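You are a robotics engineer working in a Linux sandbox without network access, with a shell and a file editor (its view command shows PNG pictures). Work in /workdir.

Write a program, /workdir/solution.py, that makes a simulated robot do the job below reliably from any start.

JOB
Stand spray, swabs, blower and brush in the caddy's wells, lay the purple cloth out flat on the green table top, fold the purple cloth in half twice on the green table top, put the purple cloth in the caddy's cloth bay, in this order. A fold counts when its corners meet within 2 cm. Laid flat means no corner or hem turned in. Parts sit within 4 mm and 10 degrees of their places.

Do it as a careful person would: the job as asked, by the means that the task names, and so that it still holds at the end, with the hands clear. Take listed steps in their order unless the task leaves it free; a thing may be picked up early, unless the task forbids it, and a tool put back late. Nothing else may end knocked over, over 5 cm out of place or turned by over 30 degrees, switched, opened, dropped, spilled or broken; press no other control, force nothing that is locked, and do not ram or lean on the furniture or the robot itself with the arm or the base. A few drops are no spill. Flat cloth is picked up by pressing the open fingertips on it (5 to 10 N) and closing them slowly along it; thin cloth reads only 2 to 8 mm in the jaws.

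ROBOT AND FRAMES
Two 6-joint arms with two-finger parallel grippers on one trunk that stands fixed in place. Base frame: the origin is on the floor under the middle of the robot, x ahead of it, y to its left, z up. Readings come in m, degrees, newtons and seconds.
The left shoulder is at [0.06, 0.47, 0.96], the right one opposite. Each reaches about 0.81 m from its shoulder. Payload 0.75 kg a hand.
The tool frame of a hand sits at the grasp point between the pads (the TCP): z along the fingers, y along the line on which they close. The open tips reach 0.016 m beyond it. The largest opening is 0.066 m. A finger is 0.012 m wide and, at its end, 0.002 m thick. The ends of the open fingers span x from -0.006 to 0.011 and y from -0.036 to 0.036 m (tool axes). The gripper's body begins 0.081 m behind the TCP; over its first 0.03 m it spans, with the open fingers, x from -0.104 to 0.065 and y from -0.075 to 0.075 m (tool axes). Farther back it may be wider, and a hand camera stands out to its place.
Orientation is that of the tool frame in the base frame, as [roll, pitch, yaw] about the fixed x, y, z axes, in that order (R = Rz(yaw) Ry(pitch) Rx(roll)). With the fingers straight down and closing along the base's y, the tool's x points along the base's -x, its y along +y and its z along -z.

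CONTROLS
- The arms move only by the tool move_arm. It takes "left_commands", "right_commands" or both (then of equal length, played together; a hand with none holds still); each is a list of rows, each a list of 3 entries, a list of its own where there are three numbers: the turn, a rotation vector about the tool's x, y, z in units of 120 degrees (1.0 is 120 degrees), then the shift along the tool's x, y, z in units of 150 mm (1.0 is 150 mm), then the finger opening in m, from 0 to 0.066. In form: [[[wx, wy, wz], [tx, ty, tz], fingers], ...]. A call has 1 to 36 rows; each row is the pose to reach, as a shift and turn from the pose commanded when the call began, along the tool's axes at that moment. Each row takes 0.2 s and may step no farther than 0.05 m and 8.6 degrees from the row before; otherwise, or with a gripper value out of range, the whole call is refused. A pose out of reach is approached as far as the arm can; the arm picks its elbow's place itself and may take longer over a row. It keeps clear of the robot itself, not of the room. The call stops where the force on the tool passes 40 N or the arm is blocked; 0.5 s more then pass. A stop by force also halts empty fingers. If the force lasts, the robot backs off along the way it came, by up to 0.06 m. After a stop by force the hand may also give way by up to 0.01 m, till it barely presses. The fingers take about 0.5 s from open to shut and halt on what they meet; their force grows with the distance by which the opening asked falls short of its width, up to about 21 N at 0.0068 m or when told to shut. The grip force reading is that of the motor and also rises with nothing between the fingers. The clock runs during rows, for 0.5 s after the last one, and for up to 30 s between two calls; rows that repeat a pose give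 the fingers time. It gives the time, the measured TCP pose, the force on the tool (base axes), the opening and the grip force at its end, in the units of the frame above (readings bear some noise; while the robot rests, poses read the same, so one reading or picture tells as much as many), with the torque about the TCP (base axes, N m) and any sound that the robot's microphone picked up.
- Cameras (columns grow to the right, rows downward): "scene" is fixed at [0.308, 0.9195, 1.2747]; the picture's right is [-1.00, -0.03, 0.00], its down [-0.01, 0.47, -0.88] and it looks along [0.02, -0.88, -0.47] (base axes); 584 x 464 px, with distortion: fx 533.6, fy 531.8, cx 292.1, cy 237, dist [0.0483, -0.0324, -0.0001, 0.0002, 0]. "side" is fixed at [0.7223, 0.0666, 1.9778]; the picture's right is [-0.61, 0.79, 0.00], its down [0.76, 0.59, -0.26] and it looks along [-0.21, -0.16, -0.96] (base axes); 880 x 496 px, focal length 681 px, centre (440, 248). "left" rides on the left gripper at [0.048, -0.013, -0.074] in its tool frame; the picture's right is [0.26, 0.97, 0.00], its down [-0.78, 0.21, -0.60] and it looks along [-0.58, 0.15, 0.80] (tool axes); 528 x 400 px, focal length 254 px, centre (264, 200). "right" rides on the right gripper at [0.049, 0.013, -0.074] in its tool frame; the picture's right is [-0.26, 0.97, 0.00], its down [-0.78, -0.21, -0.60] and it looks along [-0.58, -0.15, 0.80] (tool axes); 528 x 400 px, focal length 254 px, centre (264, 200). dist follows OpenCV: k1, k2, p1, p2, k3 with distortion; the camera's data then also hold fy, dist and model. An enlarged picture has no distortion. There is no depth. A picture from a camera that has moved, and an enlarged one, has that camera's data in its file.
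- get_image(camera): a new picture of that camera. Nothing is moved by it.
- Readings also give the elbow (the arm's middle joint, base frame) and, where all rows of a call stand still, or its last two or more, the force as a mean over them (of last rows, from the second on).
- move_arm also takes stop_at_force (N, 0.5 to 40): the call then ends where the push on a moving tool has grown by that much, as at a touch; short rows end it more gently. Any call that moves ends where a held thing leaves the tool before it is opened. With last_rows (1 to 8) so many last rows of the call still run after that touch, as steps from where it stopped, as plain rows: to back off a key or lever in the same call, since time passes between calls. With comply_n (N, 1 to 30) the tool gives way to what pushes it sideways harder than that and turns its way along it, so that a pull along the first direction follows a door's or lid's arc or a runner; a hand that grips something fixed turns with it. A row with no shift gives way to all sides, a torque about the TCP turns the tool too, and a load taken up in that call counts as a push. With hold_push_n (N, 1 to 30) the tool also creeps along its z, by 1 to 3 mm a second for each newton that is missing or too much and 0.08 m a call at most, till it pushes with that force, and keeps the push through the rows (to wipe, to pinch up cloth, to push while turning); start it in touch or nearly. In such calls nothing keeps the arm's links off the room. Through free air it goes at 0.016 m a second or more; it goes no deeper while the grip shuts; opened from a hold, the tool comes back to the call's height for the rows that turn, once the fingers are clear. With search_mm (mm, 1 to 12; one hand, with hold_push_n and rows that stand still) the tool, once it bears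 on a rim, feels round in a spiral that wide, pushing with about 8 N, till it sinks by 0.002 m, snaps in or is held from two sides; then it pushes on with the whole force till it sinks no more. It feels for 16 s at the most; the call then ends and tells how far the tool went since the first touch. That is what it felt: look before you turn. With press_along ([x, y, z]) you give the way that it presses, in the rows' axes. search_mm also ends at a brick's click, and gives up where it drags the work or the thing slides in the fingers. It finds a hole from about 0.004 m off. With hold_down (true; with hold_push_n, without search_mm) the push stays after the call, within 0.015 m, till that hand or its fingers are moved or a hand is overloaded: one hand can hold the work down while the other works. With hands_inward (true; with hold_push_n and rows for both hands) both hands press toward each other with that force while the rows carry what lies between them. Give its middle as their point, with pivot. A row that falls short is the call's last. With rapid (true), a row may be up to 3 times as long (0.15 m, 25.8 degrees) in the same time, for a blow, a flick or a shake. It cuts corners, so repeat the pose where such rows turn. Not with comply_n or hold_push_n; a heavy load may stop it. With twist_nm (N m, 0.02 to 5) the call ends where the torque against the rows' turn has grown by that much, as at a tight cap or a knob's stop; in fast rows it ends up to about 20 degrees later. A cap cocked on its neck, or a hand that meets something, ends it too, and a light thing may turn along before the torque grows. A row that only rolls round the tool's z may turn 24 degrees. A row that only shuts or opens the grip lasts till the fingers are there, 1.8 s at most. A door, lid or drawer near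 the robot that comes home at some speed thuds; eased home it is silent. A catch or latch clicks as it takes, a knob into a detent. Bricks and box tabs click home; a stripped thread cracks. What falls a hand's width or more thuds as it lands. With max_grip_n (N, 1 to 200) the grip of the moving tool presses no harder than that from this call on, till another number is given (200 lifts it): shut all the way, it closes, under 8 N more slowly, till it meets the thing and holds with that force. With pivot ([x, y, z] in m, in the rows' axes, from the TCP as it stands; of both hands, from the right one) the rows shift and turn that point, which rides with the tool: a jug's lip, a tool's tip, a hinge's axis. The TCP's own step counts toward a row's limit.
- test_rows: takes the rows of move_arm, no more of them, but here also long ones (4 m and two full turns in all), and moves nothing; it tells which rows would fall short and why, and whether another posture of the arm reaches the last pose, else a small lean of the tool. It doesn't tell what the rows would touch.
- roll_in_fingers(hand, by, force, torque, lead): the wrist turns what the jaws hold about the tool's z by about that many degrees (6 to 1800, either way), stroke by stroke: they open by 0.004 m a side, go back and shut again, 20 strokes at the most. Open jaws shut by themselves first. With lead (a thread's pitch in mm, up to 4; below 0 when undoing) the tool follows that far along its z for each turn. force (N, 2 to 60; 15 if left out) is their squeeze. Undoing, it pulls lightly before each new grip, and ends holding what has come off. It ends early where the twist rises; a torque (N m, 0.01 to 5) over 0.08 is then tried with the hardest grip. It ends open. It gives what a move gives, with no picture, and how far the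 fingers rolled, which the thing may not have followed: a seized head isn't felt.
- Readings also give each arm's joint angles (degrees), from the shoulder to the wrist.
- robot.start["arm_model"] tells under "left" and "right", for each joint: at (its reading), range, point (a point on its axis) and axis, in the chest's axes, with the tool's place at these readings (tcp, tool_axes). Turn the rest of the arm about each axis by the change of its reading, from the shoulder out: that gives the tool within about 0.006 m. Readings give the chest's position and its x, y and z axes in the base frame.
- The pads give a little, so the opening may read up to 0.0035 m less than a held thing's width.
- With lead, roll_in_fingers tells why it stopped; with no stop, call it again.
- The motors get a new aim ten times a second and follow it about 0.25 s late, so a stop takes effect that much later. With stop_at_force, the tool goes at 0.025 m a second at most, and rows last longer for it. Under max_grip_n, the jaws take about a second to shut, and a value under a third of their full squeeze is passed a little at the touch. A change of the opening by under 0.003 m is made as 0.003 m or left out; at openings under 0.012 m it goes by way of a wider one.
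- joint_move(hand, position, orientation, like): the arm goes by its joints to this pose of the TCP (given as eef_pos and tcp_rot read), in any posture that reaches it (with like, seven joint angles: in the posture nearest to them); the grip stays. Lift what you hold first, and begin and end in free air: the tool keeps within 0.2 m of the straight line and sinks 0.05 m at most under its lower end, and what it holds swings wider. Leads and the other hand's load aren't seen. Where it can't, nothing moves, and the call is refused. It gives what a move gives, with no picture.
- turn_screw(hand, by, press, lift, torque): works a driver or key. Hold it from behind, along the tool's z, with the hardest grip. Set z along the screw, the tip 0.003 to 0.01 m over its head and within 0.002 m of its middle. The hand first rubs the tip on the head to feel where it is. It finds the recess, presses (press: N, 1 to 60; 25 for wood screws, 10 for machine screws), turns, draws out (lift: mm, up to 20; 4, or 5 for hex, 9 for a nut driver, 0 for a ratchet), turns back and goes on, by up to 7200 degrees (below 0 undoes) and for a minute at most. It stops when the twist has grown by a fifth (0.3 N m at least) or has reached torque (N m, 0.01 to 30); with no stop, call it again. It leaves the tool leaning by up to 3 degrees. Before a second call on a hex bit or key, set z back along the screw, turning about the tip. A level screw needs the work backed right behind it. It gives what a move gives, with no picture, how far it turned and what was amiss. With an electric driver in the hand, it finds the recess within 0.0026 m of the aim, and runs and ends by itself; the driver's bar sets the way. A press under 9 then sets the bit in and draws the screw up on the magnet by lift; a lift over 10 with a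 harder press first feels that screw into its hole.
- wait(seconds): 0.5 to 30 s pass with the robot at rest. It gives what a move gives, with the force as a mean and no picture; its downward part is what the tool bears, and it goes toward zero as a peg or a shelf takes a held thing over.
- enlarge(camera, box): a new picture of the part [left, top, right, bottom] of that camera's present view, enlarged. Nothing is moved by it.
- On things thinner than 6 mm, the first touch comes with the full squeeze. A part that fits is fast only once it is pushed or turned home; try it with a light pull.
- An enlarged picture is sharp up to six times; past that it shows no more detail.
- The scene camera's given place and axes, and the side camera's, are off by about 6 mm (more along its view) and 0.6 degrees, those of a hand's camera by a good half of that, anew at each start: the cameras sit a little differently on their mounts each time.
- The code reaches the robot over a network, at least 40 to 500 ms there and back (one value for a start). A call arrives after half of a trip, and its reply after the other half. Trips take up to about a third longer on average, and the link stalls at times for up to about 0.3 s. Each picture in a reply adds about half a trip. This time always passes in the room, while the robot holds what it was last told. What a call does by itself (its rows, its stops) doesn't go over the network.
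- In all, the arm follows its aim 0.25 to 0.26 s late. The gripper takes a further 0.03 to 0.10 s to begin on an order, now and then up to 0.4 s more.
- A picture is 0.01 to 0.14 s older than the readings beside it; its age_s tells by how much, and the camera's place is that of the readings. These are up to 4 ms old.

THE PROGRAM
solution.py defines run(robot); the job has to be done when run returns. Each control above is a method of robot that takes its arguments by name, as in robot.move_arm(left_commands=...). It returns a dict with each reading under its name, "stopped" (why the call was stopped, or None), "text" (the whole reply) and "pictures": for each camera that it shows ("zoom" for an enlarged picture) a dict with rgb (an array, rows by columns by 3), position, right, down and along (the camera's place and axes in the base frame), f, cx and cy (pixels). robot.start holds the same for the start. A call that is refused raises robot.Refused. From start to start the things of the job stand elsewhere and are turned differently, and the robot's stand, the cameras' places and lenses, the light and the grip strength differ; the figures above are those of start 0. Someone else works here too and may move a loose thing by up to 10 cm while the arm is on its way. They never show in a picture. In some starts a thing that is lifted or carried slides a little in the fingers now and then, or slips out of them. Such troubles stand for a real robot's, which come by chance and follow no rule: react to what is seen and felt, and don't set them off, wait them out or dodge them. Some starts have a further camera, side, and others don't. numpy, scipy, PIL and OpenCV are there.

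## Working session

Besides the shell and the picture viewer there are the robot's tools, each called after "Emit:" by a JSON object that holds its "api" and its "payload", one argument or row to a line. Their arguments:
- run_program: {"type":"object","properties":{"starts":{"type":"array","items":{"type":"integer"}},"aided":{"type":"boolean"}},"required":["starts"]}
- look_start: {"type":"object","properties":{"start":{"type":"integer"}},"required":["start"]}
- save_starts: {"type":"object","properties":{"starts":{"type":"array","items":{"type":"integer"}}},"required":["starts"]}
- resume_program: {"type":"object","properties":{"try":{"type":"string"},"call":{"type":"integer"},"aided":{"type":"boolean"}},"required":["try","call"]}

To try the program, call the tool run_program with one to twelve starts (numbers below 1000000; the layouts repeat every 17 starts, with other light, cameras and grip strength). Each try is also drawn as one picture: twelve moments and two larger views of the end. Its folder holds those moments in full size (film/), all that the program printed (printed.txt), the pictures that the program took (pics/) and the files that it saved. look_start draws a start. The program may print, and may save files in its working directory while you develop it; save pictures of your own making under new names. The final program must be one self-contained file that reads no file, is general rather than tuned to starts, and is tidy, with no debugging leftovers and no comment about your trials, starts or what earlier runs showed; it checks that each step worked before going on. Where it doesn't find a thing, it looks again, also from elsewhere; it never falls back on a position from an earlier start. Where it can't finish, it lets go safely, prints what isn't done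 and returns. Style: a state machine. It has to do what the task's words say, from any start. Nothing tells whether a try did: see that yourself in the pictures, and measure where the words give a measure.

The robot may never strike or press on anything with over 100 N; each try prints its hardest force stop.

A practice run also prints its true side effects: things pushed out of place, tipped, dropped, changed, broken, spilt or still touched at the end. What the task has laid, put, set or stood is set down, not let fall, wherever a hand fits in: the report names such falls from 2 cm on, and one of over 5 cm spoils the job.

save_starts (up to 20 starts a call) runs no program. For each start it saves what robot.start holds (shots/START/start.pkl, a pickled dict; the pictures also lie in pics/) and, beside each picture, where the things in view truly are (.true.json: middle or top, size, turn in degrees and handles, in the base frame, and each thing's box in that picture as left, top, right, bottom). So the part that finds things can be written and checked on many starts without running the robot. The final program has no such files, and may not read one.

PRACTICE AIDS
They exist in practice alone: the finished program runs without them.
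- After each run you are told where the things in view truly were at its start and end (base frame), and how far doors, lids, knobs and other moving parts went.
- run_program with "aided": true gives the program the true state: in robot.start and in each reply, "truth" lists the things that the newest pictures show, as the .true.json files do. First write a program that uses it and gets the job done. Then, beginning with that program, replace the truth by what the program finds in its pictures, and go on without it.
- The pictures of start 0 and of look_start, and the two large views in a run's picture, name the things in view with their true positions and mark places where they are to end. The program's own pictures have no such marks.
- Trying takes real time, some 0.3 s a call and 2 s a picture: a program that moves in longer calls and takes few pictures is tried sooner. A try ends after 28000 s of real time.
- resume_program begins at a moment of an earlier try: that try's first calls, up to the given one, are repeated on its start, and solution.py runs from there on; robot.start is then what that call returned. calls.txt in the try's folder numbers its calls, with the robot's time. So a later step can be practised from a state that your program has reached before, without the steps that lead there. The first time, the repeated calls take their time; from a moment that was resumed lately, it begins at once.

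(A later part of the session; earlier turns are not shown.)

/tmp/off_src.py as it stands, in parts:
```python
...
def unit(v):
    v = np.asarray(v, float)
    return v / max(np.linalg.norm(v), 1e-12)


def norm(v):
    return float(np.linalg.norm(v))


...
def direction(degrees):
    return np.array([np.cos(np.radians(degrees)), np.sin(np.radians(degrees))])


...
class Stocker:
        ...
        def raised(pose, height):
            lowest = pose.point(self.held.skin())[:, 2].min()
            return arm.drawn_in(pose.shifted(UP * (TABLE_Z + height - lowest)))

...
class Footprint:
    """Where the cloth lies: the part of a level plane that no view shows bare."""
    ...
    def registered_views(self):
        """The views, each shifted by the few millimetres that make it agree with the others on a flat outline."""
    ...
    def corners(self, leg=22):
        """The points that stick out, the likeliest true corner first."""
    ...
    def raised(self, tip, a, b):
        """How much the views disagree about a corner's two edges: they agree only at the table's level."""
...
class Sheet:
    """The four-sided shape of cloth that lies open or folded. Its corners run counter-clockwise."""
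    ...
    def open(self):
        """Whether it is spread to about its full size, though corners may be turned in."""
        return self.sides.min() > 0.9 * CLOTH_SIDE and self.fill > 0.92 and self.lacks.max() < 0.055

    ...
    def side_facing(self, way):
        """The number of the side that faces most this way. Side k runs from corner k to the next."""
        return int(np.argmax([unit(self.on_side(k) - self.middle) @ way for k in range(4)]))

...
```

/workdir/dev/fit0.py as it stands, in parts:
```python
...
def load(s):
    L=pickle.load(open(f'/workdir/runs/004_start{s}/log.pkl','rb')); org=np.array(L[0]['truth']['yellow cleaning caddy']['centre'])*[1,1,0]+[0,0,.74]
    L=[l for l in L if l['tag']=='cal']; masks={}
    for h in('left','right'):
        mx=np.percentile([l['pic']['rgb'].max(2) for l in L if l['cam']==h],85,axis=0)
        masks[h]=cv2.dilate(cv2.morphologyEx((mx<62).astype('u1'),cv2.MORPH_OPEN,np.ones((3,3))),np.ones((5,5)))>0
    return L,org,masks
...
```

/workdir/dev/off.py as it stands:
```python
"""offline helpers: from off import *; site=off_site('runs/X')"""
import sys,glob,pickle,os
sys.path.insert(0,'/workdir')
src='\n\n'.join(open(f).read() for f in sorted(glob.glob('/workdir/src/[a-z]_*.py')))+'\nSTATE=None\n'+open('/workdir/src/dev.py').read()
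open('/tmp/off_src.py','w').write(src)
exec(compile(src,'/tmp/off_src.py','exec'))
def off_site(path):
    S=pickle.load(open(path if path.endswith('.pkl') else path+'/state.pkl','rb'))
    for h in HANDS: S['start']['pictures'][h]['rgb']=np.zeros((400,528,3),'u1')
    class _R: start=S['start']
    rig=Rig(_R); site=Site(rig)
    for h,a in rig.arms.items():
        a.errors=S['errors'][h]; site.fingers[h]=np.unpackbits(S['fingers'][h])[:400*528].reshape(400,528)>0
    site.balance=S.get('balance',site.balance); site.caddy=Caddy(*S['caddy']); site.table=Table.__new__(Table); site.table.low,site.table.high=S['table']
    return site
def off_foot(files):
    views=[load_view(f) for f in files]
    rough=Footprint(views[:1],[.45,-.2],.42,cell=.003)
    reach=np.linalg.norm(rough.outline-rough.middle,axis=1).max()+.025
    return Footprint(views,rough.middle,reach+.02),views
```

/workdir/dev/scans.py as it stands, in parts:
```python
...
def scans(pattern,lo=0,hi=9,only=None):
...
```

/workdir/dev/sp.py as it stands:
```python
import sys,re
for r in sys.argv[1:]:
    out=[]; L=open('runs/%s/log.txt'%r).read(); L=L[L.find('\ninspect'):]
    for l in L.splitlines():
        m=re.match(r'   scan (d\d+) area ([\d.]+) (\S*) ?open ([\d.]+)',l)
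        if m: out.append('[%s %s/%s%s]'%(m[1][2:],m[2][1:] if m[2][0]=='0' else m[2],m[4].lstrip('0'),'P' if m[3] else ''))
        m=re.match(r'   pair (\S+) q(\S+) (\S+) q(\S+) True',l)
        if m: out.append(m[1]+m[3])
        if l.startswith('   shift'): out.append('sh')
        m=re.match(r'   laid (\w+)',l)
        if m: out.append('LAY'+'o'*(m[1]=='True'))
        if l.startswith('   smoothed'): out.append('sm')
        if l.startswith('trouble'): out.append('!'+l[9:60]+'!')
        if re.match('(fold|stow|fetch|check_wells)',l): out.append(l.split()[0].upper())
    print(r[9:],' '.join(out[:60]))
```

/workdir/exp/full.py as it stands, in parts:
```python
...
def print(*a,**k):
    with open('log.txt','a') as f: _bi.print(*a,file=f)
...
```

```bash
cd /workdir; cat src/a_core.py
```

```text
"""Stands four things in a caddy's wells, then spreads a cloth, folds it twice and puts it in the caddy's bay.

The hands' cameras do the seeing. Pictures of the caddy first tell how far off the arms' readings are;
after that, places are in the base frame, in metres and degrees. The class Job is the state machine.
"""
import collections
import contextlib
import copy
import functools
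import itertools
import re

import cv2
import numpy as np
from scipy import ndimage
from scipy.optimize import least_squares, minimize
from scipy.spatial.transform import Rotation

UP = np.array([0.0, 0.0, 1.0])
FINGERS_DOWN = np.diag([-1.0, 1.0, -1.0])
OPEN = 0.066
TIP = np.array([0.003, 0.0, 0.016])     # midway between the fingertips, tool frame
HANDS = ("left", "right")


class Trouble(Exception):
    """A step did not work."""


class GiveUp(Exception):
    """The job cannot be finished."""


# ------------------------------------------------------------------ geometry

def unit(v):
    v = np.asarray(v, float)
    return v / max(np.linalg.norm(v), 1e-12)


def norm(v):
    return float(np.linalg.norm(v))


def at(xy, z):
    return np.array([xy[0], xy[1], z], float)


def heading(v):
    return float(np.degrees(np.arctan2(v[1], v[0])))


def direction(degrees):
    return np.array([np.cos(np.radians(degrees)), np.sin(np.radians(degrees))])


def wrap(degrees, period=360.0):
    return (degrees + period / 2) % period - period / 2


def turn(rotvec):
    return cv2.Rodrigues(np.asarray(rotvec, float).reshape(3))[0]


def rotvec_of(matrix):
    return Rotation.from_matrix(matrix).as_rotvec()


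def swing(a, b):
    """The least turn that takes direction a to direction b."""
    return turn(unit(np.cross(a, b)) * np.arccos(np.clip(unit(a) @ unit(b), -1, 1)))


def spin(degrees):
    return turn(UP * np.radians(degrees))


def hand_axes(yaw, lean=0.0, toward=None):
    """Fingers down, the camera facing `yaw`; then the fingers lean by `lean` toward a heading."""
    way = direction(yaw if toward is None else toward)
    return turn(np.radians(lean) * np.array([way[1], -way[0], 0.0])) @ spin(yaw) @ FINGERS_DOWN


def lean_and_yaw(axes):
    """Splits a hand's orientation into its lean (a level rotation vector) and its yaw."""
    lean = unit(np.cross(-UP, axes[:, 2])) * np.arccos(np.clip(-axes[2, 2], -1, 1))
    return lean, heading((turn(-lean) @ axes @ FINGERS_DOWN)[:, 0])


def steeper(axes, most):
    """The axes, leaning by no more than so many degrees."""
    lean, yaw = lean_and_yaw(axes)
    return turn(unit(lean) * min(norm(lean), np.radians(most))) @ hand_axes(yaw)


class Pose:
    def __init__(self, p, R):
        self.p, self.R = np.array(p, float), np.array(R, float)

    def __matmul__(self, other):
        return Pose(self.p + self.R @ other.p, self.R @ other.R)

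    def inverse(self):
        return Pose(-self.R.T @ self.p, self.R.T)

    def point(self, local):
        return self.p + np.asarray(local) @ self.R.T

    def local(self, point):
        return (np.asarray(point) - self.p) @ self.R

    def shifted(self, by):
        return Pose(self.p + by, self.R)

    @property
    def tip(self):
        return self.point(TIP)


def tip_pose(tip, axes):
    return Pose(np.asarray(tip) - axes @ TIP, axes)


class View:
    """A picture with the pose of the camera that took it."""

    def __init__(self, picture):
        self.rgb = np.asarray(picture["rgb"])
        u, _, v = np.linalg.svd(np.array([picture[k] for k in ("right", "down", "along")], float).T)
        self.pose = Pose(picture["position"], u @ v)
        self.f = float(picture["f"])
        self.centre = np.array([picture["cx"], picture["cy"]]) - 0.5
        self.hidden = np.zeros(self.rgb.shape[:2], bool)
        self.paints = None

    def placed(self, pose):
        other = copy.copy(self)
        other.pose = pose
        return other

    def nudged(self, x):
        return self.placed(Pose(self.pose.p + x[:3], turn(x[3:6]) @ self.pose.R))

    def project(self, points):
        d = self.pose.local(points)
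        return self.centre + self.f * d[..., :2] / np.maximum(d[..., 2:], 1e-3)

    def rays(self, pixels):
        d = (np.asarray(pixels, float) - self.centre) / self.f
        return np.concatenate([d, np.ones(d.shape[:-1] + (1,))], -1) @ self.pose.R.T

    def on_plane(self, pixels, z):
        d = self.rays(pixels)
        return self.pose.p + d * (z - self.pose.p[2]) / np.minimum(d[..., 2:], -1e-3)

    def sample(self, image, points, outside=0.0):
        q = np.clip(self.project(points), -1e4, 1e4).astype(np.float32)
        return cv2.remap(np.asarray(image, np.float32), q[..., 0], q[..., 1], cv2.INTER_LINEAR,
                         borderValue=outside)


def shares(rgb, blur=0.8):
    """The red, green and blue share of every pixel, and its brightness."""
    f = cv2.GaussianBlur(rgb.astype(np.float32), (0, 0), blur)
    total = f.sum(2) + 9
    return (f[..., 0] + 3) / total, (f[..., 1] + 3) / total, (f[..., 2] + 3) / total, f.max(2)


def is_green(rgb):
    r, g, b, _ = shares(rgb)
    return (g - r > 0.035) & (g - b > 0.015)


def is_yellow(rgb):
    r, g, b, _ = shares(rgb)
    return (r - b > 0.16) & (g > 0.6 * r) & (r > g) & (g - b > 0.1)


class Probes:
    """Short lines in a picture, across the points of a model's outline."""

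    def __init__(self, view, points, tangents, inward, reach):
        self.q = view.project(points)
        self.t = view.project(points + 1e-4 * tangents) - self.q
        self.t /= np.maximum(np.linalg.norm(self.t, axis=1, keepdims=True), 1e-9)
        n = np.c_[-self.t[:, 1], self.t[:, 0]]
        self.normals = n * np.sign(((view.project(points + 1e-4 * inward) - self.q) * n).sum(1))[:, None]
        self.s = np.arange(-reach - 2, reach + 2.01, 0.5)
        self.free = self.read(np.float32(view.hidden), 0, 1).max(1) == 0

    def read(self, image, aside=0, outside=0, way=cv2.INTER_LINEAR):
        where = (self.q + aside * self.t)[:, None] + self.s[:, None] * self.normals[:, None]
        where = np.clip(where, -1e4, 1e4).astype(np.float32)
        return cv2.remap(image, where[..., 0], where[..., 1], way, borderValue=outside)

    def slope(self, image):
        """How the image rises inward along each line, per pixel."""
        profile = sum(self.read(image, aside) for aside in (-1, 0, 1)) / 3
        return 2 * ndimage.gaussian_filter1d(profile, 1.4, axis=1, order=1)

    def edges(self, strength, least, weight=1.0):
        """Which lines have a peak of strength, and the pixels of these peaks."""
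        k, i = np.arange(len(self.q)), np.clip(3 + (strength * weight)[:, 3:-3].argmax(1), 4, len(self.s) - 5)
        a, b, c = strength[k, i - 1], strength[k, i], strength[k, i + 1]
        offset = self.s[i] + 0.5 * np.clip(0.5 * (a - c) / np.minimum(a - 2 * b + c, -1e-6), -1, 1)
        return self.free & (b > least) & (b >= a) & (b >= c), self.q + offset[:, None] * self.normals


# ------------------------------------------------------------------ the arms

class Arm:
    """Kinematics of one arm, with the errors of its joints and of its camera's mount."""

    LENGTH, HAND = 0.601, 0.2
    # one sigma of: six joint offsets, the give of four joints under weight, camera shift and turn
    SPREAD = np.r_[[0.025] * 6, 0.003, 0.005, 0.012, 0.012, [0.004] * 3, [0.006] * 3]

    def __init__(self, name, start):
        model = start["arm_model"][name]
        self.name = name
        self.moving = [i for i, (low, high) in enumerate(model["range"]) if high > low]
        chest = Pose(start["chest position"], np.eye(3))
        self.axes = np.array([unit(model["axis"][i]) for i in self.moving])
        self.points = chest.point([model["point"][i] for i in self.moving])
        self.rest = np.radians(model["at"])[self.moving]
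        self.limits = np.radians(model["range"])[self.moving]
        u, _, v = np.linalg.svd(np.array(model["tool_axes"]).T)
        self.tool = Pose(chest.point(model["tcp"]), u @ v)
        self.shoulder = self.points[1]
        self.errors = np.zeros(len(self.SPREAD))
        self.note(start)
        self.aim = self.read
        self.pressed = False    # after pressing, the command lies some way beyond the aim
        self.opening = OPEN
        self.mount = self.read.inverse() @ View(start["pictures"][name]).pose

    def note(self, reply):
        self.q = np.radians(reply[self.name + "_joint angles"])[self.moving]
        self.read = Pose(reply[self.name + "_eef_pos"],
                         Rotation.from_euler("xyz", reply[self.name + "_tcp_rot"], degrees=True).as_matrix())
        self.width = reply[self.name + "_gripper_width"]
        self.squeeze = reply[self.name + "_finger_force"]
        self.force = np.array(reply[self.name + "_ft_force"])
        self.torque = reply[self.name + "_ft_torque"] - np.cross(self.read.R @ TIP, self.force)    # about the fingertips

    def chain(self, q):
        """The joints' axes and points and the tool's pose at these angles."""
        R, t, axes, points = np.eye(3), np.zeros(3), [], []
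        for axis, point, angle in zip(self.axes, self.points, q - self.rest):
            axes.append(R @ axis)
            points.append(R @ point + t)
            step = turn(axis * angle)
            t, R = t + R @ (point - step @ point), R @ step
        return np.array(axes), np.array(points), Pose(t, R) @ self.tool

    def weight_torques(self, q):
        axes, points, tool = self.chain(q)
        masses = [(0.8, (points[1] + points[2]) / 2, 1), (0.7, (points[2] + points[4]) / 2, 2),
                  (0.8, tool.point([0, 0, -0.12]), 4)]
        return np.array([sum(-9.81 * m * ((c[1] - p[1]) * a[0] - (c[0] - p[0]) * a[1])
                             for m, c, last in masses if j <= last)
                         for j, (a, p) in enumerate(zip(axes, points)) if 1 <= j <= 4])

    def joint_errors(self, q, errors):
        return errors[:6] + np.r_[0, errors[6:10] * self.weight_torques(q), 0]

    def correction(self, q, errors=None):
        """The motion that takes the tool from where it is read to where it is."""
        errors = self.errors if errors is None else errors
        return self.chain(q + self.joint_errors(q, errors))[2] @ self.chain(q)[2].inverse()

    def camera(self, q, read_camera, errors=None):
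        errors = self.errors if errors is None else errors
        return self.correction(q, errors) @ read_camera @ Pose(errors[10:13], turn(errors[13:16]))

    @property
    def pose(self):
        return self.correction(self.q) @ self.read

    def bearing(self, point):
        return heading(np.asarray(point)[:2] - self.shoulder[:2])

    def solve(self, pose, seed=None):
        """The joint readings at which the tool truly has this pose, or None."""
        if seed is None:
            q = self.rest.copy()
            q[0] += np.radians(wrap(self.bearing(pose.p) - self.bearing(self.tool.p))) * self.axes[0, 2]
            yaw = wrap(lean_and_yaw(pose.R)[1] - self.bearing(pose.p))
            q[5] = np.radians(yaw) * np.sign(self.axes[5, 2])
        else:
            q = seed + self.joint_errors(seed, self.errors)
        for _ in range(40):
            axes, points, tool = self.chain(q)
            miss = np.r_[pose.p - tool.p, 0.2 * rotvec_of(pose.R @ tool.R.T)]
            if norm(miss) < 2e-5:
                return q - self.joint_errors(q, self.errors)
            jacobian = np.c_[np.cross(axes, tool.p - points), 0.2 * axes].T
            step = np.linalg.solve(jacobian.T @ jacobian + 2e-5 * np.eye(6), jacobian.T @ miss)
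            q = q + step * min(1.0, 0.4 / norm(step))
        return None

    def spans(self, pose):
        return norm(pose.point([0, 0, -self.HAND]) - self.shoulder) <= self.LENGTH

    def posture(self, pose, margin):
        """The joint readings for a pose if they keep so many degrees from their stops, else None."""
        q = self.solve(pose) if self.spans(pose) else None
        if q is None or self.flips(q):
            return None
        slack = np.radians(margin)
        return q if np.all((q > self.limits[:, 0] + slack) & (q < self.limits[:, 1] - slack)) else None

    @staticmethod
    def flips(q):
        """Whether the wrist is so straight, or its forearm so rolled, that it may flip over."""
        roll, pitch = np.degrees(q[3:5])
        return abs(roll) > 85 or pitch < 8 + 0.35 * abs(roll)

    def between(self, a, b, share):
        """The pose part of the way from a to b; the wrist never turns through its stops."""
        (lean_a, yaw_a), (lean_b, yaw_b) = lean_and_yaw(a.R), lean_and_yaw(b.R)
        yaw_a = self.bearing(a.p) + wrap(yaw_a - self.bearing(a.p))
        yaw_b = self.bearing(b.p) + wrap(yaw_b - self.bearing(b.p))
        R = turn(lean_a + share * (lean_b - lean_a)) @ spin(yaw_a + share * (yaw_b - yaw_a)) @ FINGERS_DOWN
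        return self.drawn_in(tip_pose(a.tip + share * (b.tip - a.tip), R))

    def drawn_in(self, pose):
        """The pose, or the nearest one at the same height that the arm is long enough for."""
        wrist = pose.point([0, 0, -self.HAND]) - self.shoulder
        spare = np.sqrt(max(self.LENGTH ** 2 - wrist[2] ** 2, 0.01)) - norm(wrist[:2])
        return pose.shifted(at(min(spare, 0) * unit(wrist[:2]), 0))

    def steps_needed(self, a, b, step, degrees):
        marks = [self.between(a, b, s).R for s in np.linspace(0, 1, 5)]
        angle = 4 * max(np.degrees(norm(rotvec_of(m.T @ n))) for m, n in zip(marks, marks[1:]))
        return int(np.ceil(max(norm(b.p - a.p) / step, angle / degrees, 1e-6)))


class Rig:
    """Moves the hands and takes pictures, in true coordinates."""

    def __init__(self, robot):
        self.robot, self.start = robot, robot.start
        self.arms = {name: Arm(name, robot.start) for name in HANDS}
        self.reply = robot.start

    def note(self, reply):
        self.reply = reply
        for arm in self.arms.values():
            arm.note(reply)
        return reply

    def send(self, rows, **options):
        """One call. rows: for each hand a list of (pose as read, finger opening). Returns why it stopped, if it did."""
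        commands = {}
        for name, line in rows.items():
            aim = self.arms[name].aim
            commands[name + "_commands"] = [
                [(np.degrees(rotvec_of(aim.R.T @ pose.R)) / 120).tolist(), (aim.local(pose.p) / 0.15).tolist(),
                 float(np.clip(opening, 0, OPEN))] for pose, opening in line]
        try:
            reply = self.note(self.robot.move_arm(**commands, **options))
        except self.robot.Refused as refusal:
            raise Trouble(f"a move was refused ({refusal})")
        stopped = reply["stopped"]
        for name, line in rows.items():
            arm = self.arms[name]
            arm.aim, arm.opening = line[-1]
            arm.pressed |= "hold_push_n" in options
            if not stopped and not arm.pressed and norm(arm.read.p - arm.aim.p) > 0.045:
                stopped = f"the {name} hand fell short"
                DEV.show("   !! short", arm.read.p, arm.aim.p, reply["text"][:300])  # DEV
        for name in rows if stopped else ():
            self.arms[name].aim = self.arms[name].read
        return stopped

    def follow(self, paths, step=0.04, openings=None, rest=0, **options):
        """Takes the hands through their waypoints together. Returns why it stopped, if it did."""
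        pace = 3 if options.get("rapid") else 1
        here = {name: self.aimed(name) for name in paths}
        seeds = {name: self.arms[name].q for name in paths}
        marks = [{name: self.arms[name].aim for name in paths}]
        for leg in zip(*paths.values()):
            goals = dict(zip(paths, leg))
            count = max(self.arms[n].steps_needed(here[n], goals[n], step, 7.5 * pace) for n in paths)
            for i in range(1, count + 1):
                for name in paths:
                    arm = self.arms[name]
                    seeds[name] = arm.solve(arm.between(here[name], goals[name], i / count), seeds[name])
                    if seeds[name] is None or abs(seeds[name][5]) > arm.limits[5, 1]:
                        raise Trouble(f"the {name} hand's way leads out of its reach")
                poses = {name: self.arms[name].chain(seeds[name])[2] for name in paths}
                marks += self.short_steps(marks[-1], poses, pace)
            here = goals
        marks = marks[1:] + marks[-1:] * rest
        for first in range(0, len(marks), 36):
            stopped = self.send({name: [(mark[name], (openings or {}).get(name, self.arms[name].opening))
                                        for mark in marks[first:first + 36]] for name in paths}, **options)
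            if stopped:
                return stopped
        for arm in map(self.arms.get, paths):
            if arm.pressed:
                arm.aim, arm.pressed = arm.read, False
        return None

    @staticmethod
    def short_steps(a, b, pace):
        """Rows from the poses a to the poses b, none longer than a row may be."""
        turns = {name: rotvec_of(b[name].R @ a[name].R.T) for name in a}
        count = 1 + int(max(max(norm(b[n].p - a[n].p) / 0.049, norm(turns[n]) / 0.148) for n in a) / pace)
        return [{name: Pose(a[name].p + share * (b[name].p - a[name].p), turn(share * turns[name]) @ a[name].R)
                 for name in a} for share in np.arange(1, count + 1) / count]

    def unwind(self, name, pose):
        """Goes by the joints to a pose in free air, in the arm's usual posture."""
        arm = self.arms[name]
        q = arm.solve(pose)
        read, like = arm.chain(q)[2], np.zeros(7)
        like[arm.moving] = np.degrees(q)
        with contextlib.suppress(self.robot.Refused):
            self.note(self.robot.joint_move(hand=name, position=read.p.tolist(), like=like.tolist(),
                                            orientation=Rotation.from_matrix(read.R).as_euler("xyz", True).tolist()))
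        arm.aim, arm.pressed = arm.read, False

    def aimed(self, name):
        arm = self.arms[name]
        return arm.correction(arm.q) @ arm.aim

    def go(self, name, *poses, opening=None, **options):
        return self.follow({name: poses}, openings=None if opening is None else {name: opening}, **options)

    def settle(self, name, pose, within=0.002, tries=3):
        """Corrects the hand until it rests at the pose."""
        arm = self.arms[name]
        for _ in range(tries):
            if norm(arm.pose.tip - pose.tip) < within and norm(rotvec_of(arm.pose.R.T @ pose.R)) < 0.012:
                break
            arm.aim = arm.read
            self.go(name, pose)

    def set_fingers(self, openings, rows=1, **options):
        """Moves only the fingers, evenly over so many rows."""
        lines = {}
        for name, opening in openings.items():
            arm = self.arms[name]
            lines[name] = [(arm.aim, w) for w in np.linspace(arm.opening, opening, rows + 1)[1:]]
        return self.send(lines, **options)

    def look(self, camera, box=None):
        if box is None:
            view = View(self.robot.get_image(camera=camera)["pictures"][camera])
        else:
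            view = View(self.robot.enlarge(camera=camera, box=[int(v) for v in box])["pictures"]["zoom"])
        if camera in self.arms:
            arm = self.arms[camera]
            view.arm, view.q, view.read, view.width = arm, arm.q, view.pose, arm.width
            view.pose = arm.camera(arm.q, view.read)
            view.hand = view.pose @ (arm.mount @ Pose(arm.errors[10:13], turn(arm.errors[13:16]))).inverse()
        return view
```

```bash
cd /workdir; cat > dev/t_ver.py <<'EOF'
import sys; sys.path.insert(0,'/workdir/dev')
from scans import *
out=[]
for pat in sys.argv[3:]:
  for n,s,fp,t in scans(pat,lo=float(sys.argv[1]),hi=float(sys.argv[2])):
    if t is None: continue
    try:
        fp=Footprint(fp.registered_views(),fp.middle,len(fp.mask)*.0005); sh=Sheet(fp)
    except Exception as e: continue
    if sh.fill<.88: continue
    out.append((n,fp,sh,t,s))
    r=lambda a:(np.array(a)*1e3).round().astype(int).tolist()
    k=sh.side_facing(direction(180)); o=[(k+i)%4 for i in range(4)]
    P=sorted(r([norm(a[:2]-b[:2]) for a,b in itertools.combinations(t,2)]))
    print(n,'A%.3f'%(fp.area/.0961),'f%.2f'%sh.fill,r(sh.sides[o]),'l',r(sh.lacks[o]),'r',r(sh.raised[o]),'P',P[:2] if fp.area>.036 else P[-1])
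pickle.dump([(n,sh,t,fp.outline,fp.blur) for n,fp,sh,t,s in out],open('/tmp/ver_%s.pkl'%sys.argv[1],'wb'))
EOF
(timeout 500 python dev/t_ver.py .2 .36 'runs/0[5-9]*' > /tmp/ver_sq.txt 2>&1 &) ; timeout 500 python dev/t_ver.py .42 .6 'runs/0[5-9]*' > /tmp/ver_st.txt 2>&1; sleep 5; cat /tmp/ver_sq.txt; echo; cat /tmp/ver_st.txt
```

```text
051_11:3 A0.511 f1.01 [156, 318, 151, 316] l [0, 0, 2, -2] r [1, 1, 1, 4] P [4, 13]
051_3:8 A0.514 f1.01 [153, 315, 158, 316] l [0, 1, 8, -2] r [1, 2, 1, 3] P [1, 16]
051_7:5 A0.515 f1.00 [158, 330, 149, 315] l [-1, 10, 0, 0] r [2, 2, 2, 4] P [33, 33]
051_9:13 A0.507 f1.01 [151, 312, 157, 315] l [0, -1, 5, -1] r [2, 1, 1, 1] P [4, 18]
056_11:0 A0.511 f1.01 [155, 317, 152, 317] l [0, 0, 3, -1] r [2, 1, 1, 2] P [4, 13]
061_11:0 A0.511 f1.01 [155, 317, 152, 317] l [0, 0, 3, -1] r [2, 1, 1, 2] P [4, 13]
063_11:0 A0.510 f1.01 [155, 317, 152, 317] l [0, 0, 2, -2] r [2, 2, 1, 2] P [4, 13]
064_11:0 A0.511 f1.01 [155, 317, 152, 317] l [0, 0, 3, -1] r [2, 1, 1, 2] P [4, 13]
066_11:0 A0.510 f1.01 [155, 318, 152, 315] l [0, 1, 3, -2] r [2, 2, 1, 2] P [4, 13]
067_11:0 A0.510 f1.01 [155, 318, 152, 315] l [0, 0, 3, -2] r [2, 2, 1, 2] P [4, 13]
068_11:0 A0.510 f1.01 [155, 318, 152, 315] l [0, 0, 3, -2] r [2, 2, 1, 2] P [4, 13]
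069_11:0 A0.510 f1.01 [155, 318, 152, 315] l [0, 0, 3, -2] r [2, 2, 1, 2] P [4, 13]
077_18:5 A0.510 f1.01 [157, 318, 149, 319] l [2, 7, 1, -1] r [3, 1, 3, 6] P [10, 11]
077_19:6 A0.512 f1.01 [153, 318, 156, 314] l [0, 0, 7, -3] r [2, 1, 3, 4] P [10, 18]
077_20:3 A0.507 f1.01 [155, 312, 152, 318] l [3, 0, 0, 0] r [2, 2, 1, 2] P [5, 11]
077_21:5 A0.510 f1.01 [155, 313, 155, 317] l [5, 1, 3, -2] r [2, 2, 1, 4] P [6, 8]
077_22:7 A0.511 f1.00 [146, 321, 163, 316] l [-4, 2, 10, 0] r [3, 2, 6, 2] P [9, 22]
077_29:5 A0.509 f1.01 [156, 310, 153, 318] l [-1, 2, 1, -2] r [3, 4, 2, 6] P [4, 8]
077_31:13 A0.514 f1.00 [156, 318, 156, 315] l [1, 3, 7, -2] r [1, 2, 2, 1] P [17, 18]
078_11:0 A0.510 f1.01 [156, 318, 151, 315] l [-1, 1, 2, -2] r [2, 1, 1, 2] P [4, 13]
084_18:10 A0.533 f1.00 [167, 330, 149, 320] l [0, 15, 4, -1] r [2, 1, 0, 3] P [13, 31]
084_23:7 A0.498 f1.00 [148, 312, 159, 314] l [-1, 1, 9, -1] r [1, 4, 6, 3] P [3, 17]
084_30:7 A0.506 f1.01 [153, 309, 156, 315] l [1, 4, 2, -1] r [1, 2, 4, 2] P [5, 16]
089_11:0 A0.511 f1.01 [155, 317, 152, 317] l [0, 0, 2, -1] r [2, 1, 1, 2] P [4, 13]
```

```bash
cd /workdir; cat /tmp/ver_sq.txt; pgrep -af t_ver; python dev/sp.py $(cd runs; ls -d 084_start*) | cut -c1-260 | head -80
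```

```text
051_11:4 A0.256 f1.01 [156, 163, 155, 152] l [1, 2, 4, 5] r [1, 4, 4, 3] P 48
051_11:5 A0.270 f1.01 [158, 174, 158, 153] l [3, 5, 3, 6] r [4, 1, 2, 3] P 22
051_3:9 A0.288 f0.99 [170, 182, 158, 160] l [4, 20, 2, 2] r [2, 2, 3, 2] P 41
051_3:10 A0.311 f0.94 [196, 200, 152, 169] l [14, 37, -2, -3] r [2, 3, 2, 3] P 63
051_7:6 A0.271 f1.01 [155, 170, 160, 160] l [1, 14, 4, 6] r [10, 3, 2, 2] P 92
051_7:7 A0.279 f0.99 [166, 173, 160, 159] l [8, 16, 5, 3] r [7, 2, 2, 3] P 34
061_11:1 A0.270 f1.00 [164, 172, 158, 152] l [9, 10, 3, 6] r [3, 1, 4, 5] P 23
063_11:1 A0.269 f1.01 [160, 164, 158, 158] l [5, 5, 1, 1] r [1, 1, 3, 3] P 21
064_11:1 A0.269 f1.01 [170, 158, 155, 159] l [11, 2, 2, 3] r [1, 1, 4, 2] P 27
064_11:2 A0.272 f1.01 [165, 166, 159, 155] l [2, 10, 3, 3] r [1, 1, 4, 5] P 16
066_11:1 A0.282 f0.99 [174, 172, 158, 157] l [2, 15, 1, 5] r [1, 2, 3, 5] P 45
067_11:1 A0.267 f1.00 [160, 170, 155, 156] l [7, 5, 8, -1] r [4, 4, 2, 3] P 165
068_11:1 A0.256 f1.01 [158, 152, 156, 159] l [3, 4, 3, 3] r [1, 4, 1, 4] P 38
068_11:2 A0.284 f1.00 [166, 169, 156, 171] l [9, 6, 4, 1] r [2, 3, 3, 1] P 29
069_11:1 A0.261 f1.01 [158, 157, 156, 159] l [3, 4, 3, 2] r [1, 4, 1, 4] P 15
069_11:2 A0.319 f1.01 [193, 175, 156, 177] l [18, 7, 0, 4] r [7, 2, 2, 6] P 142
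075_11:0 A0.260 f1.01 [158, 157, 155, 159] l [3, 4, 4, 2] r [1, 3, 1, 4] P 15
075_11:1 A0.230 f1.00 [155, 148, 168, 126] l [0, 4, 15, 1] r [2, 2, 2, 2] P 19
077_18:6 A0.267 f1.01 [159, 159, 159, 159] l [3, 3, 5, 1] r [1, 2, 2, 1] P 19
077_18:7 A0.232 f1.01 [161, 136, 157, 141] l [4, 7, 2, 3] r [2, 2, 1, 1] P 23
077_19:7 A0.292 f0.99 [160, 182, 166, 166] l [4, 15, 3, 1] r [1, 3, 2, 1] P 203
077_19:8 A0.262 f0.99 [163, 171, 180, 130] l [2, 11, 16, 2] r [5, 4, 5, 7] P 68
077_20:4 A0.258 f1.01 [156, 159, 155, 155] l [1, 3, 0, 1] r [1, 4, 3, 2] P 20
077_20:5 A0.231 f1.00 [156, 146, 164, 131] l [2, 3, 9, -1] r [1, 2, 1, 2] P 22
077_21:6 A0.264 f1.01 [162, 162, 155, 155] l [2, 5, 2, 1] r [1, 3, 4, 2] P 21
077_22:8 A0.278 f0.99 [155, 163, 171, 169] l [-1, 3, 4, 18] r [2, 3, 2, 1] P 32
077_22:9 A0.246 f1.00 [157, 138, 162, 160] l [8, 0, 2, 4] r [2, 3, 1, 3] P 69
077_29:6 A0.295 f0.99 [160, 179, 156, 184] l [19, 7, 1, 2] r [3, 5, 1, 2] P 221
077_29:7 A0.324 f0.93 [208, 190, 167, 174] l [0, 3, 2, 11] r [11, 13, 3, 2] P 238
077_31:14 A0.267 f1.00 [156, 168, 163, 154] l [6, 3, 10, 3] r [4, 1, 3, 3] P 41
078_11:1 A0.267 f1.01 [161, 168, 152, 158] l [3, 6, 3, -1] r [1, 2, 2, 3] P 161
084_18:11 A0.299 f0.97 [163, 164, 205, 163] l [5, 1, 27, 9] r [4, 2, 3, 4] P 121
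084_18:12 A0.314 f0.93 [164, 152, 216, 201] l [7, 5, 16, 36] r [4, 3, 1, 2] P 130
084_23:8 A0.258 f1.01 [159, 156, 156, 156] l [5, 2, 5, 2] r [6, 5, 5, 2] P 19
084_23:9 A0.261 f0.99 [158, 153, 173, 154] l [9, 4, 6, 16] r [4, 4, 4, 5] P 18
084_30:8 A0.272 f1.00 [157, 176, 162, 155] l [1, 3, 16, -1] r [2, 2, 1, 1] P 59
084_30:9 A0.267 f0.96 [155, 169, 181, 153] l [1, -2, 32, -2] r [5, 11, 2, 1] P 69
089_11:1 A0.265 f1.00 [153, 156, 185, 154] l [2, 4, 8, 22] r [1, 2, 4, 4] P 113
089_11:2 A0.284 f1.00 [177, 150, 187, 156] l [18, 2, 3, 11] r [4, 2, 5, 12] P 122
090_11:0 A0.261 f1.01 [160, 156, 154, 159] l [3, 5, 2, 2] r [1, 4, 1, 4] P 15
17 [00 .24/.25] sh [01 .27/.28] #3+1#2+2 LAY !the right hand's way leads out of its reach! !the right hand's way leads out of its reach! !the right hand's way leads out of its reach! !the right hand's way leads out of its reach! !the right hand's way leads out
18 [00 .23/.24] sh [01 .25/.26] sh [02 .31/.31] sh [03 .39/.39] #1+52#3+4 LAY [07 .69/.67] #1+72#0+36 LAY [11 .66/.64] sh [12 .78/.75] #2+6#1+89 LAYo [16 .75/.73] #3+10#2+11 LAY [20 1.01/.97] FOLD [21 1.00/.97] [25 .53/.52] FOLD [29 .30/.29] sh [30 .31/.31] #3
19 [00 .17/.19] sh [01 .19/.21] #3+23#2+5 LAY [05 .78/.76] sh [06 .78/.76] sh [07 .85/.83] sh [08 .91/.89] #0+6#3+55 LAYo [12 .75/.73] sh [13 .77/.75] #1+6#0+8 LAY [17 .99/.95] FOLD [18 .97/.94] !a hand got no hold of the cloth! [20 .96/.92] sh [21 .95/.92] sm
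20 [00 .23/.24] sh [01 .26/.27] #0+9#3+2 LAY !the right hand was stopped on its way (the right ha! !the right hand was stopped on its way (the right ha! !the right hand was stopped on its way (the right ha! !the right hand was stopped on its way (the right ha!
21 
22 [00 .20/.22] sh [01 .22/.23] sh [02 .22/.23] #3+19#2+1 LAYo [06 .76/.74] sh [07 .76/.73] sh [08 .81/.79] #0+3#3+5 LAY [12 .91/.89] #1+4#0+3 LAY [16 1.00/.96] FOLD !a hand got no hold of the cloth! [18 .99/.95] FOLD !a hand got no hold of the cloth! [20 .96/
23 [00 .20/.21] sh [01 .23/.24] #0+1#3+72 LAY [05 .73/.71] #1+2#0+4 LAY [09 .99/.96] sm [10 .98/.96] sm [11 .98/.95] FOLD [12 .98/.95] [16 .50/.49] FOLD [20 .26/.26] STOW [24 .26/.26] CHECK_WELLS
25 [00 .25/.27] sh [01 .27/.28] sh [02 .32/.34] #0+6#2+84 LAY [06 .82/.81] sh [07 .88/.85] #0+6#3+119 LAYo !the right hand was stopped on its way (the right ha! !the right hand's way leads out of its reach! !the right hand's way leads out of its reach! !the ri
27 [00 .17/.19] sh [01 .19/.2] sh [02 .19/.2] #3+2#2+1 LAY !the right hand was stopped on its way (the right ha! !the right hand's way leads out of its reach! !the right hand's way leads out of its reach! !the right hand's way leads out of its reach! !the righ
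29 [00 .22/.24] sh [01 .26/.27] #0+3#3+48 LAYo !the right hand's way leads out of its reach! !the right hand's way leads out of its reach! !the right hand's way leads out of its reach! !the right hand's way leads out of its reach! !the right hand's way leads o
30 [00 .20/.22] sh [01 .23/.24] #0+1#3+65 LAY [05 .76/.74] sh [06 .82/.81] sh [07 .83/.82] #1+2#0+1 LAY [11 .98/.95] FOLD [12 .98/.96] [16 .51/.49] FOLD [20 .27/.26] STOW [24 .26/.26] CHECK_WELLS !the right hand was stopped on its way (stopped in r! !the right
31 [00 .25/.26] sh [01 .28/.29] #0+4#3+87 LAY [05 .76/.75] #1+5#0+14 LAY [09 .96/.93] sm sm [10 .96/.93] #2+5#1+49 LAY [14 .81/.78] #3+56#2+33 LAY [18 .68/.66] #0+7#3+56 LAY [22 .77/.75] #1+70#0+4 LAY [26 .86/.83] sh [27 .92/.89] sm sm sm [28 .92/.89] sm sm [2
```

```bash
cd /workdir; cat > /tmp/v1.py <<'EOF'
import sys; sys.path.insert(0,'/workdir/dev')
from off import *
r=lambda a:(np.array(a)*1e3).round().astype(int).tolist()
seen=set()
for n,sh,t,o,b in pickle.load(open('/tmp/ver_.42.pkl','rb')):
    if n[:2] in('05','06','08','07') and n.endswith('_11:0'): continue
    k=sh.side_facing(direction(90)); a,bb=sh.corners[(k+1)%4],sh.corners[k]; u=unit(bb-a); v=np.array([u[1],-u[0]])
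    L=np.c_[(t[:,:2]-a)@u,(t[:,:2]-a)@v,t[:,2]-.74]
    near=L[L[:,0]<.15]; far=L[L[:,0]>=.15]; near=near[near[:,2].argsort()]; far=far[far[:,2].argsort()]
    print(n,'near low/top',r(near),'far',r(far),'sheet',r([[(c-a)@u,(c-a)@v] for c in np.roll(sh.corners,-(k+1),0)]))
print()
for n,sh,t,o,b in pickle.load(open('/tmp/ver_.2.pkl','rb')):
    k=sh.side_facing(direction(90)); a,bb=sh.corners[(k+1)%4],sh.corners[k]; u=unit(bb-a); v=np.array([u[1],-u[0]])
    L=np.c_[(t[:,:2]-a)@u,(t[:,:2]-a)@v,t[:,2]-.74]; L=L[L[:,2].argsort()]
    print(n,r(L),'sheet',r([[(c-a)@u,(c-a)@v] for c in np.roll(sh.corners,-(k+1),0)][1:]))
EOF
python /tmp/v1.py; grep -h "widths" runs/0[6-9]*/{log,printed}.txt 2>/dev/null | wc -l
```

```text
051_11:3 near low/top [[-4, 154, 1], [-6, 157, 2]] far [[315, 150, 1], [302, 152, 2]] sheet [[0, 0], [1, 156], [319, 151], [316, 0]]
051_3:8 near low/top [[2, 155, 1], [3, 156, 2]] far [[320, 144, 1], [312, 157, 2]] sheet [[0, 0], [5, 152], [321, 158], [316, 0]]
051_7:5 near low/top [[-10, 140, 1], [13, 163, 1]] far [[297, 154, 4], [326, 140, 4]] sheet [[0, 0], [-10, 158], [320, 149], [315, 0]]
051_9:13 near low/top [[2, 148, 1], [-2, 149, 2]] far [[312, 155, 1], [317, 138, 1]] sheet [[0, 0], [4, 151], [315, 157], [315, 0]]
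077_18:5 near low/top [[6, 152, 2], [-1, 143, 3]] far [[315, 139, 1], [314, 149, 12]] sheet [[0, 0], [4, 157], [322, 149], [319, 0]]
077_19:6 near low/top [[-2, 149, 1], [-9, 156, 1]] far [[298, 157, 3], [311, 144, 5]] sheet [[0, 0], [-3, 153], [315, 156], [314, 0]]
077_20:3 near low/top [[1, 156, 1], [4, 152, 1]] far [[305, 151, 5], [316, 149, 8]] sheet [[0, 0], [4, 155], [316, 152], [318, 0]]
077_21:5 near low/top [[-2, 152, 1], [1, 157, 9]] far [[314, 152, 2], [309, 158, 3]] sheet [[0, 0], [3, 155], [315, 155], [317, 0]]
077_22:7 near low/top [[-1, 153, 1], [-7, 146, 3]] far [[314, 142, 1], [295, 154, 19]] sheet [[0, 0], [-5, 146], [316, 163], [316, 0]]
077_29:5 near low/top [[-8, 179, 1], [-6, 183, 1]] far [[308, 173, 5], [301, 177, 7]] sheet [[0, 0], [7, 155], [317, 153], [318, 0]]
077_31:13 near low/top [[2, 159, 1], [11, 146, 1]] far [[320, 145, 2], [303, 151, 8]] sheet [[0, 0], [3, 156], [321, 156], [315, 0]]
084_18:10 near low/top [[3, 163, 1], [-16, 138, 2]] far [[310, 148, 2], [300, 139, 2]] sheet [[0, 0], [-4, 166], [325, 149], [320, 0]]
084_23:7 near low/top [[6, 151, 1], [4, 153, 1]] far [[320, 143, 1], [303, 141, 28]] sheet [[0, 0], [3, 148], [314, 159], [314, 0]]
084_30:7 near low/top [[3, 151, 1], [8, 150, 2]] far [[312, 141, 1], [309, 157, 9]] sheet [[0, 0], [4, 153], [313, 156], [315, 0]]

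051_11:4 [[40, 150, 1], [-8, 157, 1], [-7, 157, 2], [-6, 158, 3]] sheet [[-1, 156], [161, 155], [152, 0]]
051_11:5 [[13, 158, 5], [-6, 157, 5], [3, 160, 7], [-8, 149, 7]] sheet [[-6, 158], [168, 157], [153, 0]]
051_3:9 [[8, 156, 2], [17, 172, 2], [-14, 146, 4], [10, 158, 5]] sheet [[-13, 169], [169, 158], [160, 0]]
051_3:10 [[43, 187, 6], [45, 167, 6], [14, 140, 21], [2, 139, 35]] sheet [[2, 196], [197, 149], [169, 0]]
051_7:6 [[-20, 138, 1], [70, 115, 1], [-7, 136, 1], [-5, 156, 1]] sheet [[-20, 154], [149, 160], [160, 0]]
051_7:7 [[-12, 145, 5], [20, 152, 5], [8, 162, 5], [-10, 136, 6]] sheet [[-13, 166], [159, 160], [159, 0]]
061_11:1 [[8, 169, 1], [18, 154, 1], [1, 151, 1], [-5, 154, 3]] sheet [[1, 164], [173, 157], [152, 0]]
063_11:1 [[11, 153, 1], [-9, 149, 1], [1, 162, 1], [0, 164, 2]] sheet [[0, 160], [164, 157], [158, 0]]
064_11:1 [[23, 156, 1], [6, 148, 1], [19, 172, 1], [15, 173, 2]] sheet [[19, 169], [177, 154], [159, 0]]
064_11:2 [[12, 156, 5], [-1, 155, 6], [13, 163, 7], [11, 164, 8]] sheet [[0, 165], [166, 159], [155, 0]]
066_11:1 [[34, 173, 1], [9, 168, 1], [-7, 153, 1], [-7, 157, 2]] sheet [[0, 174], [171, 158], [157, 0]]
067_11:1 [[159, 150, 1], [143, 154, 2], [153, 154, 6], [17, 66, 30]] sheet [[-7, 160], [163, 155], [156, 0]]
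068_11:1 [[150, 155, 1], [141, 155, 2], [145, 156, 11], [113, 146, 12]] sheet [[3, 158], [155, 156], [159, 0]]
068_11:2 [[16, 152, 5], [37, 158, 5], [22, 160, 14], [8, 158, 15]] sheet [[10, 166], [179, 156], [171, 0]]
069_11:1 [[141, 157, 1], [155, 154, 1], [154, 156, 2], [140, 154, 14]] sheet [[3, 158], [159, 156], [159, 0]]
069_11:2 [[80, 183, 5], [32, 181, 5], [-7, 70, 31], [-14, 81, 33]] sheet [[39, 189], [210, 153], [177, 0]]
075_11:0 [[141, 157, 1], [156, 153, 1], [154, 155, 2], [141, 154, 14]] sheet [[3, 158], [160, 155], [159, 0]]
075_11:1 [[136, 152, 5], [130, 149, 5], [117, 150, 5], [122, 159, 18]] sheet [[-8, 155], [140, 168], [126, 0]]
077_18:6 [[152, 151, 1], [152, 159, 3], [150, 140, 9], [152, 153, 12]] sheet [[1, 159], [161, 159], [159, 0]]
077_18:7 [[100, 153, 4], [116, 157, 5], [113, 153, 8], [123, 154, 15]] sheet [[-4, 161], [132, 157], [141, 0]]
077_19:7 [[142, 164, 1], [157, 146, 3], [-14, 48, 12], [152, 165, 12]] sheet [[-24, 158], [159, 166], [166, 0]]
077_19:8 [[82, 143, 5], [143, 176, 6], [147, 157, 18], [111, 143, 25]] sheet [[-11, 163], [159, 178], [130, 0]]
077_20:4 [[144, 155, 2], [156, 154, 5], [157, 155, 13], [137, 149, 13]] sheet [[-1, 156], [158, 155], [155, 0]]
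077_20:5 [[123, 153, 5], [125, 145, 5], [142, 149, 16], [121, 154, 18]] sheet [[1, 156], [147, 163], [131, 0]]
077_21:6 [[155, 158, 1], [151, 163, 1], [145, 143, 14], [159, 159, 15]] sheet [[1, 162], [163, 154], [155, 0]]
077_22:8 [[116, 156, 1], [144, 146, 1], [145, 170, 3], [130, 171, 6]] sheet [[-12, 154], [150, 170], [169, 0]]
077_22:9 [[138, 146, 5], [114, 122, 5], [97, 112, 6], [149, 156, 18]] sheet [[18, 156], [156, 162], [160, 0]]
077_29:6 [[171, 180, 5], [163, 182, 6], [-10, 55, 9], [158, 182, 16]] sheet [[3, 160], [181, 156], [184, 0]]
077_29:7 [[-16, 103, -163], [22, 245, -115], [24, 63, 1], [206, 188, 10]] sheet [[33, 206], [217, 161], [174, 0]]
077_31:14 [[151, 150, 2], [133, 164, 9], [122, 136, 17], [159, 152, 19]] sheet [[-5, 156], [163, 163], [154, 0]]
078_11:1 [[148, 156, 1], [157, 153, 1], [144, 155, 2], [21, 68, 7]] sheet [[-7, 161], [160, 152], [158, 0]]
084_18:11 [[128, 152, 1], [117, 93, 1], [152, 88, 11], [80, 185, 13]] sheet [[-32, 159], [126, 202], [163, 0]]
084_18:12 [[131, 149, 1], [142, 65, 1], [156, 78, 8], [86, 182, 13]] sheet [[-33, 160], [114, 198], [201, 0]]
084_23:8 [[149, 159, 1], [143, 149, 1], [130, 155, 1], [144, 151, 31]] sheet [[-6, 159], [151, 156], [156, 0]]
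084_23:9 [[127, 169, 5], [126, 154, 5], [123, 157, 5], [116, 155, 40]] sheet [[-22, 157], [130, 171], [154, 0]]
084_30:8 [[130, 159, 1], [144, 162, 4], [163, 134, 8], [111, 161, 10]] sheet [[-12, 157], [163, 161], [155, 0]]
084_30:9 [[163, 134, 12], [142, 156, 13], [103, 167, 17], [109, 171, 19]] sheet [[3, 155], [170, 180], [153, 0]]
089_11:1 [[108, 164, 1], [91, 179, 1], [102, 109, 1], [141, 78, 30]] sheet [[-47, 146], [105, 178], [154, 0]]
089_11:2 [[111, 89, 4], [126, 176, 5], [115, 184, 5], [99, 63, 5]] sheet [[-29, 174], [120, 183], [156, 0]]
090_11:0 [[141, 157, 1], [156, 153, 1], [154, 155, 2], [141, 154, 14]] sheet [[3, 160], [159, 154], [159, 0]]
34
```

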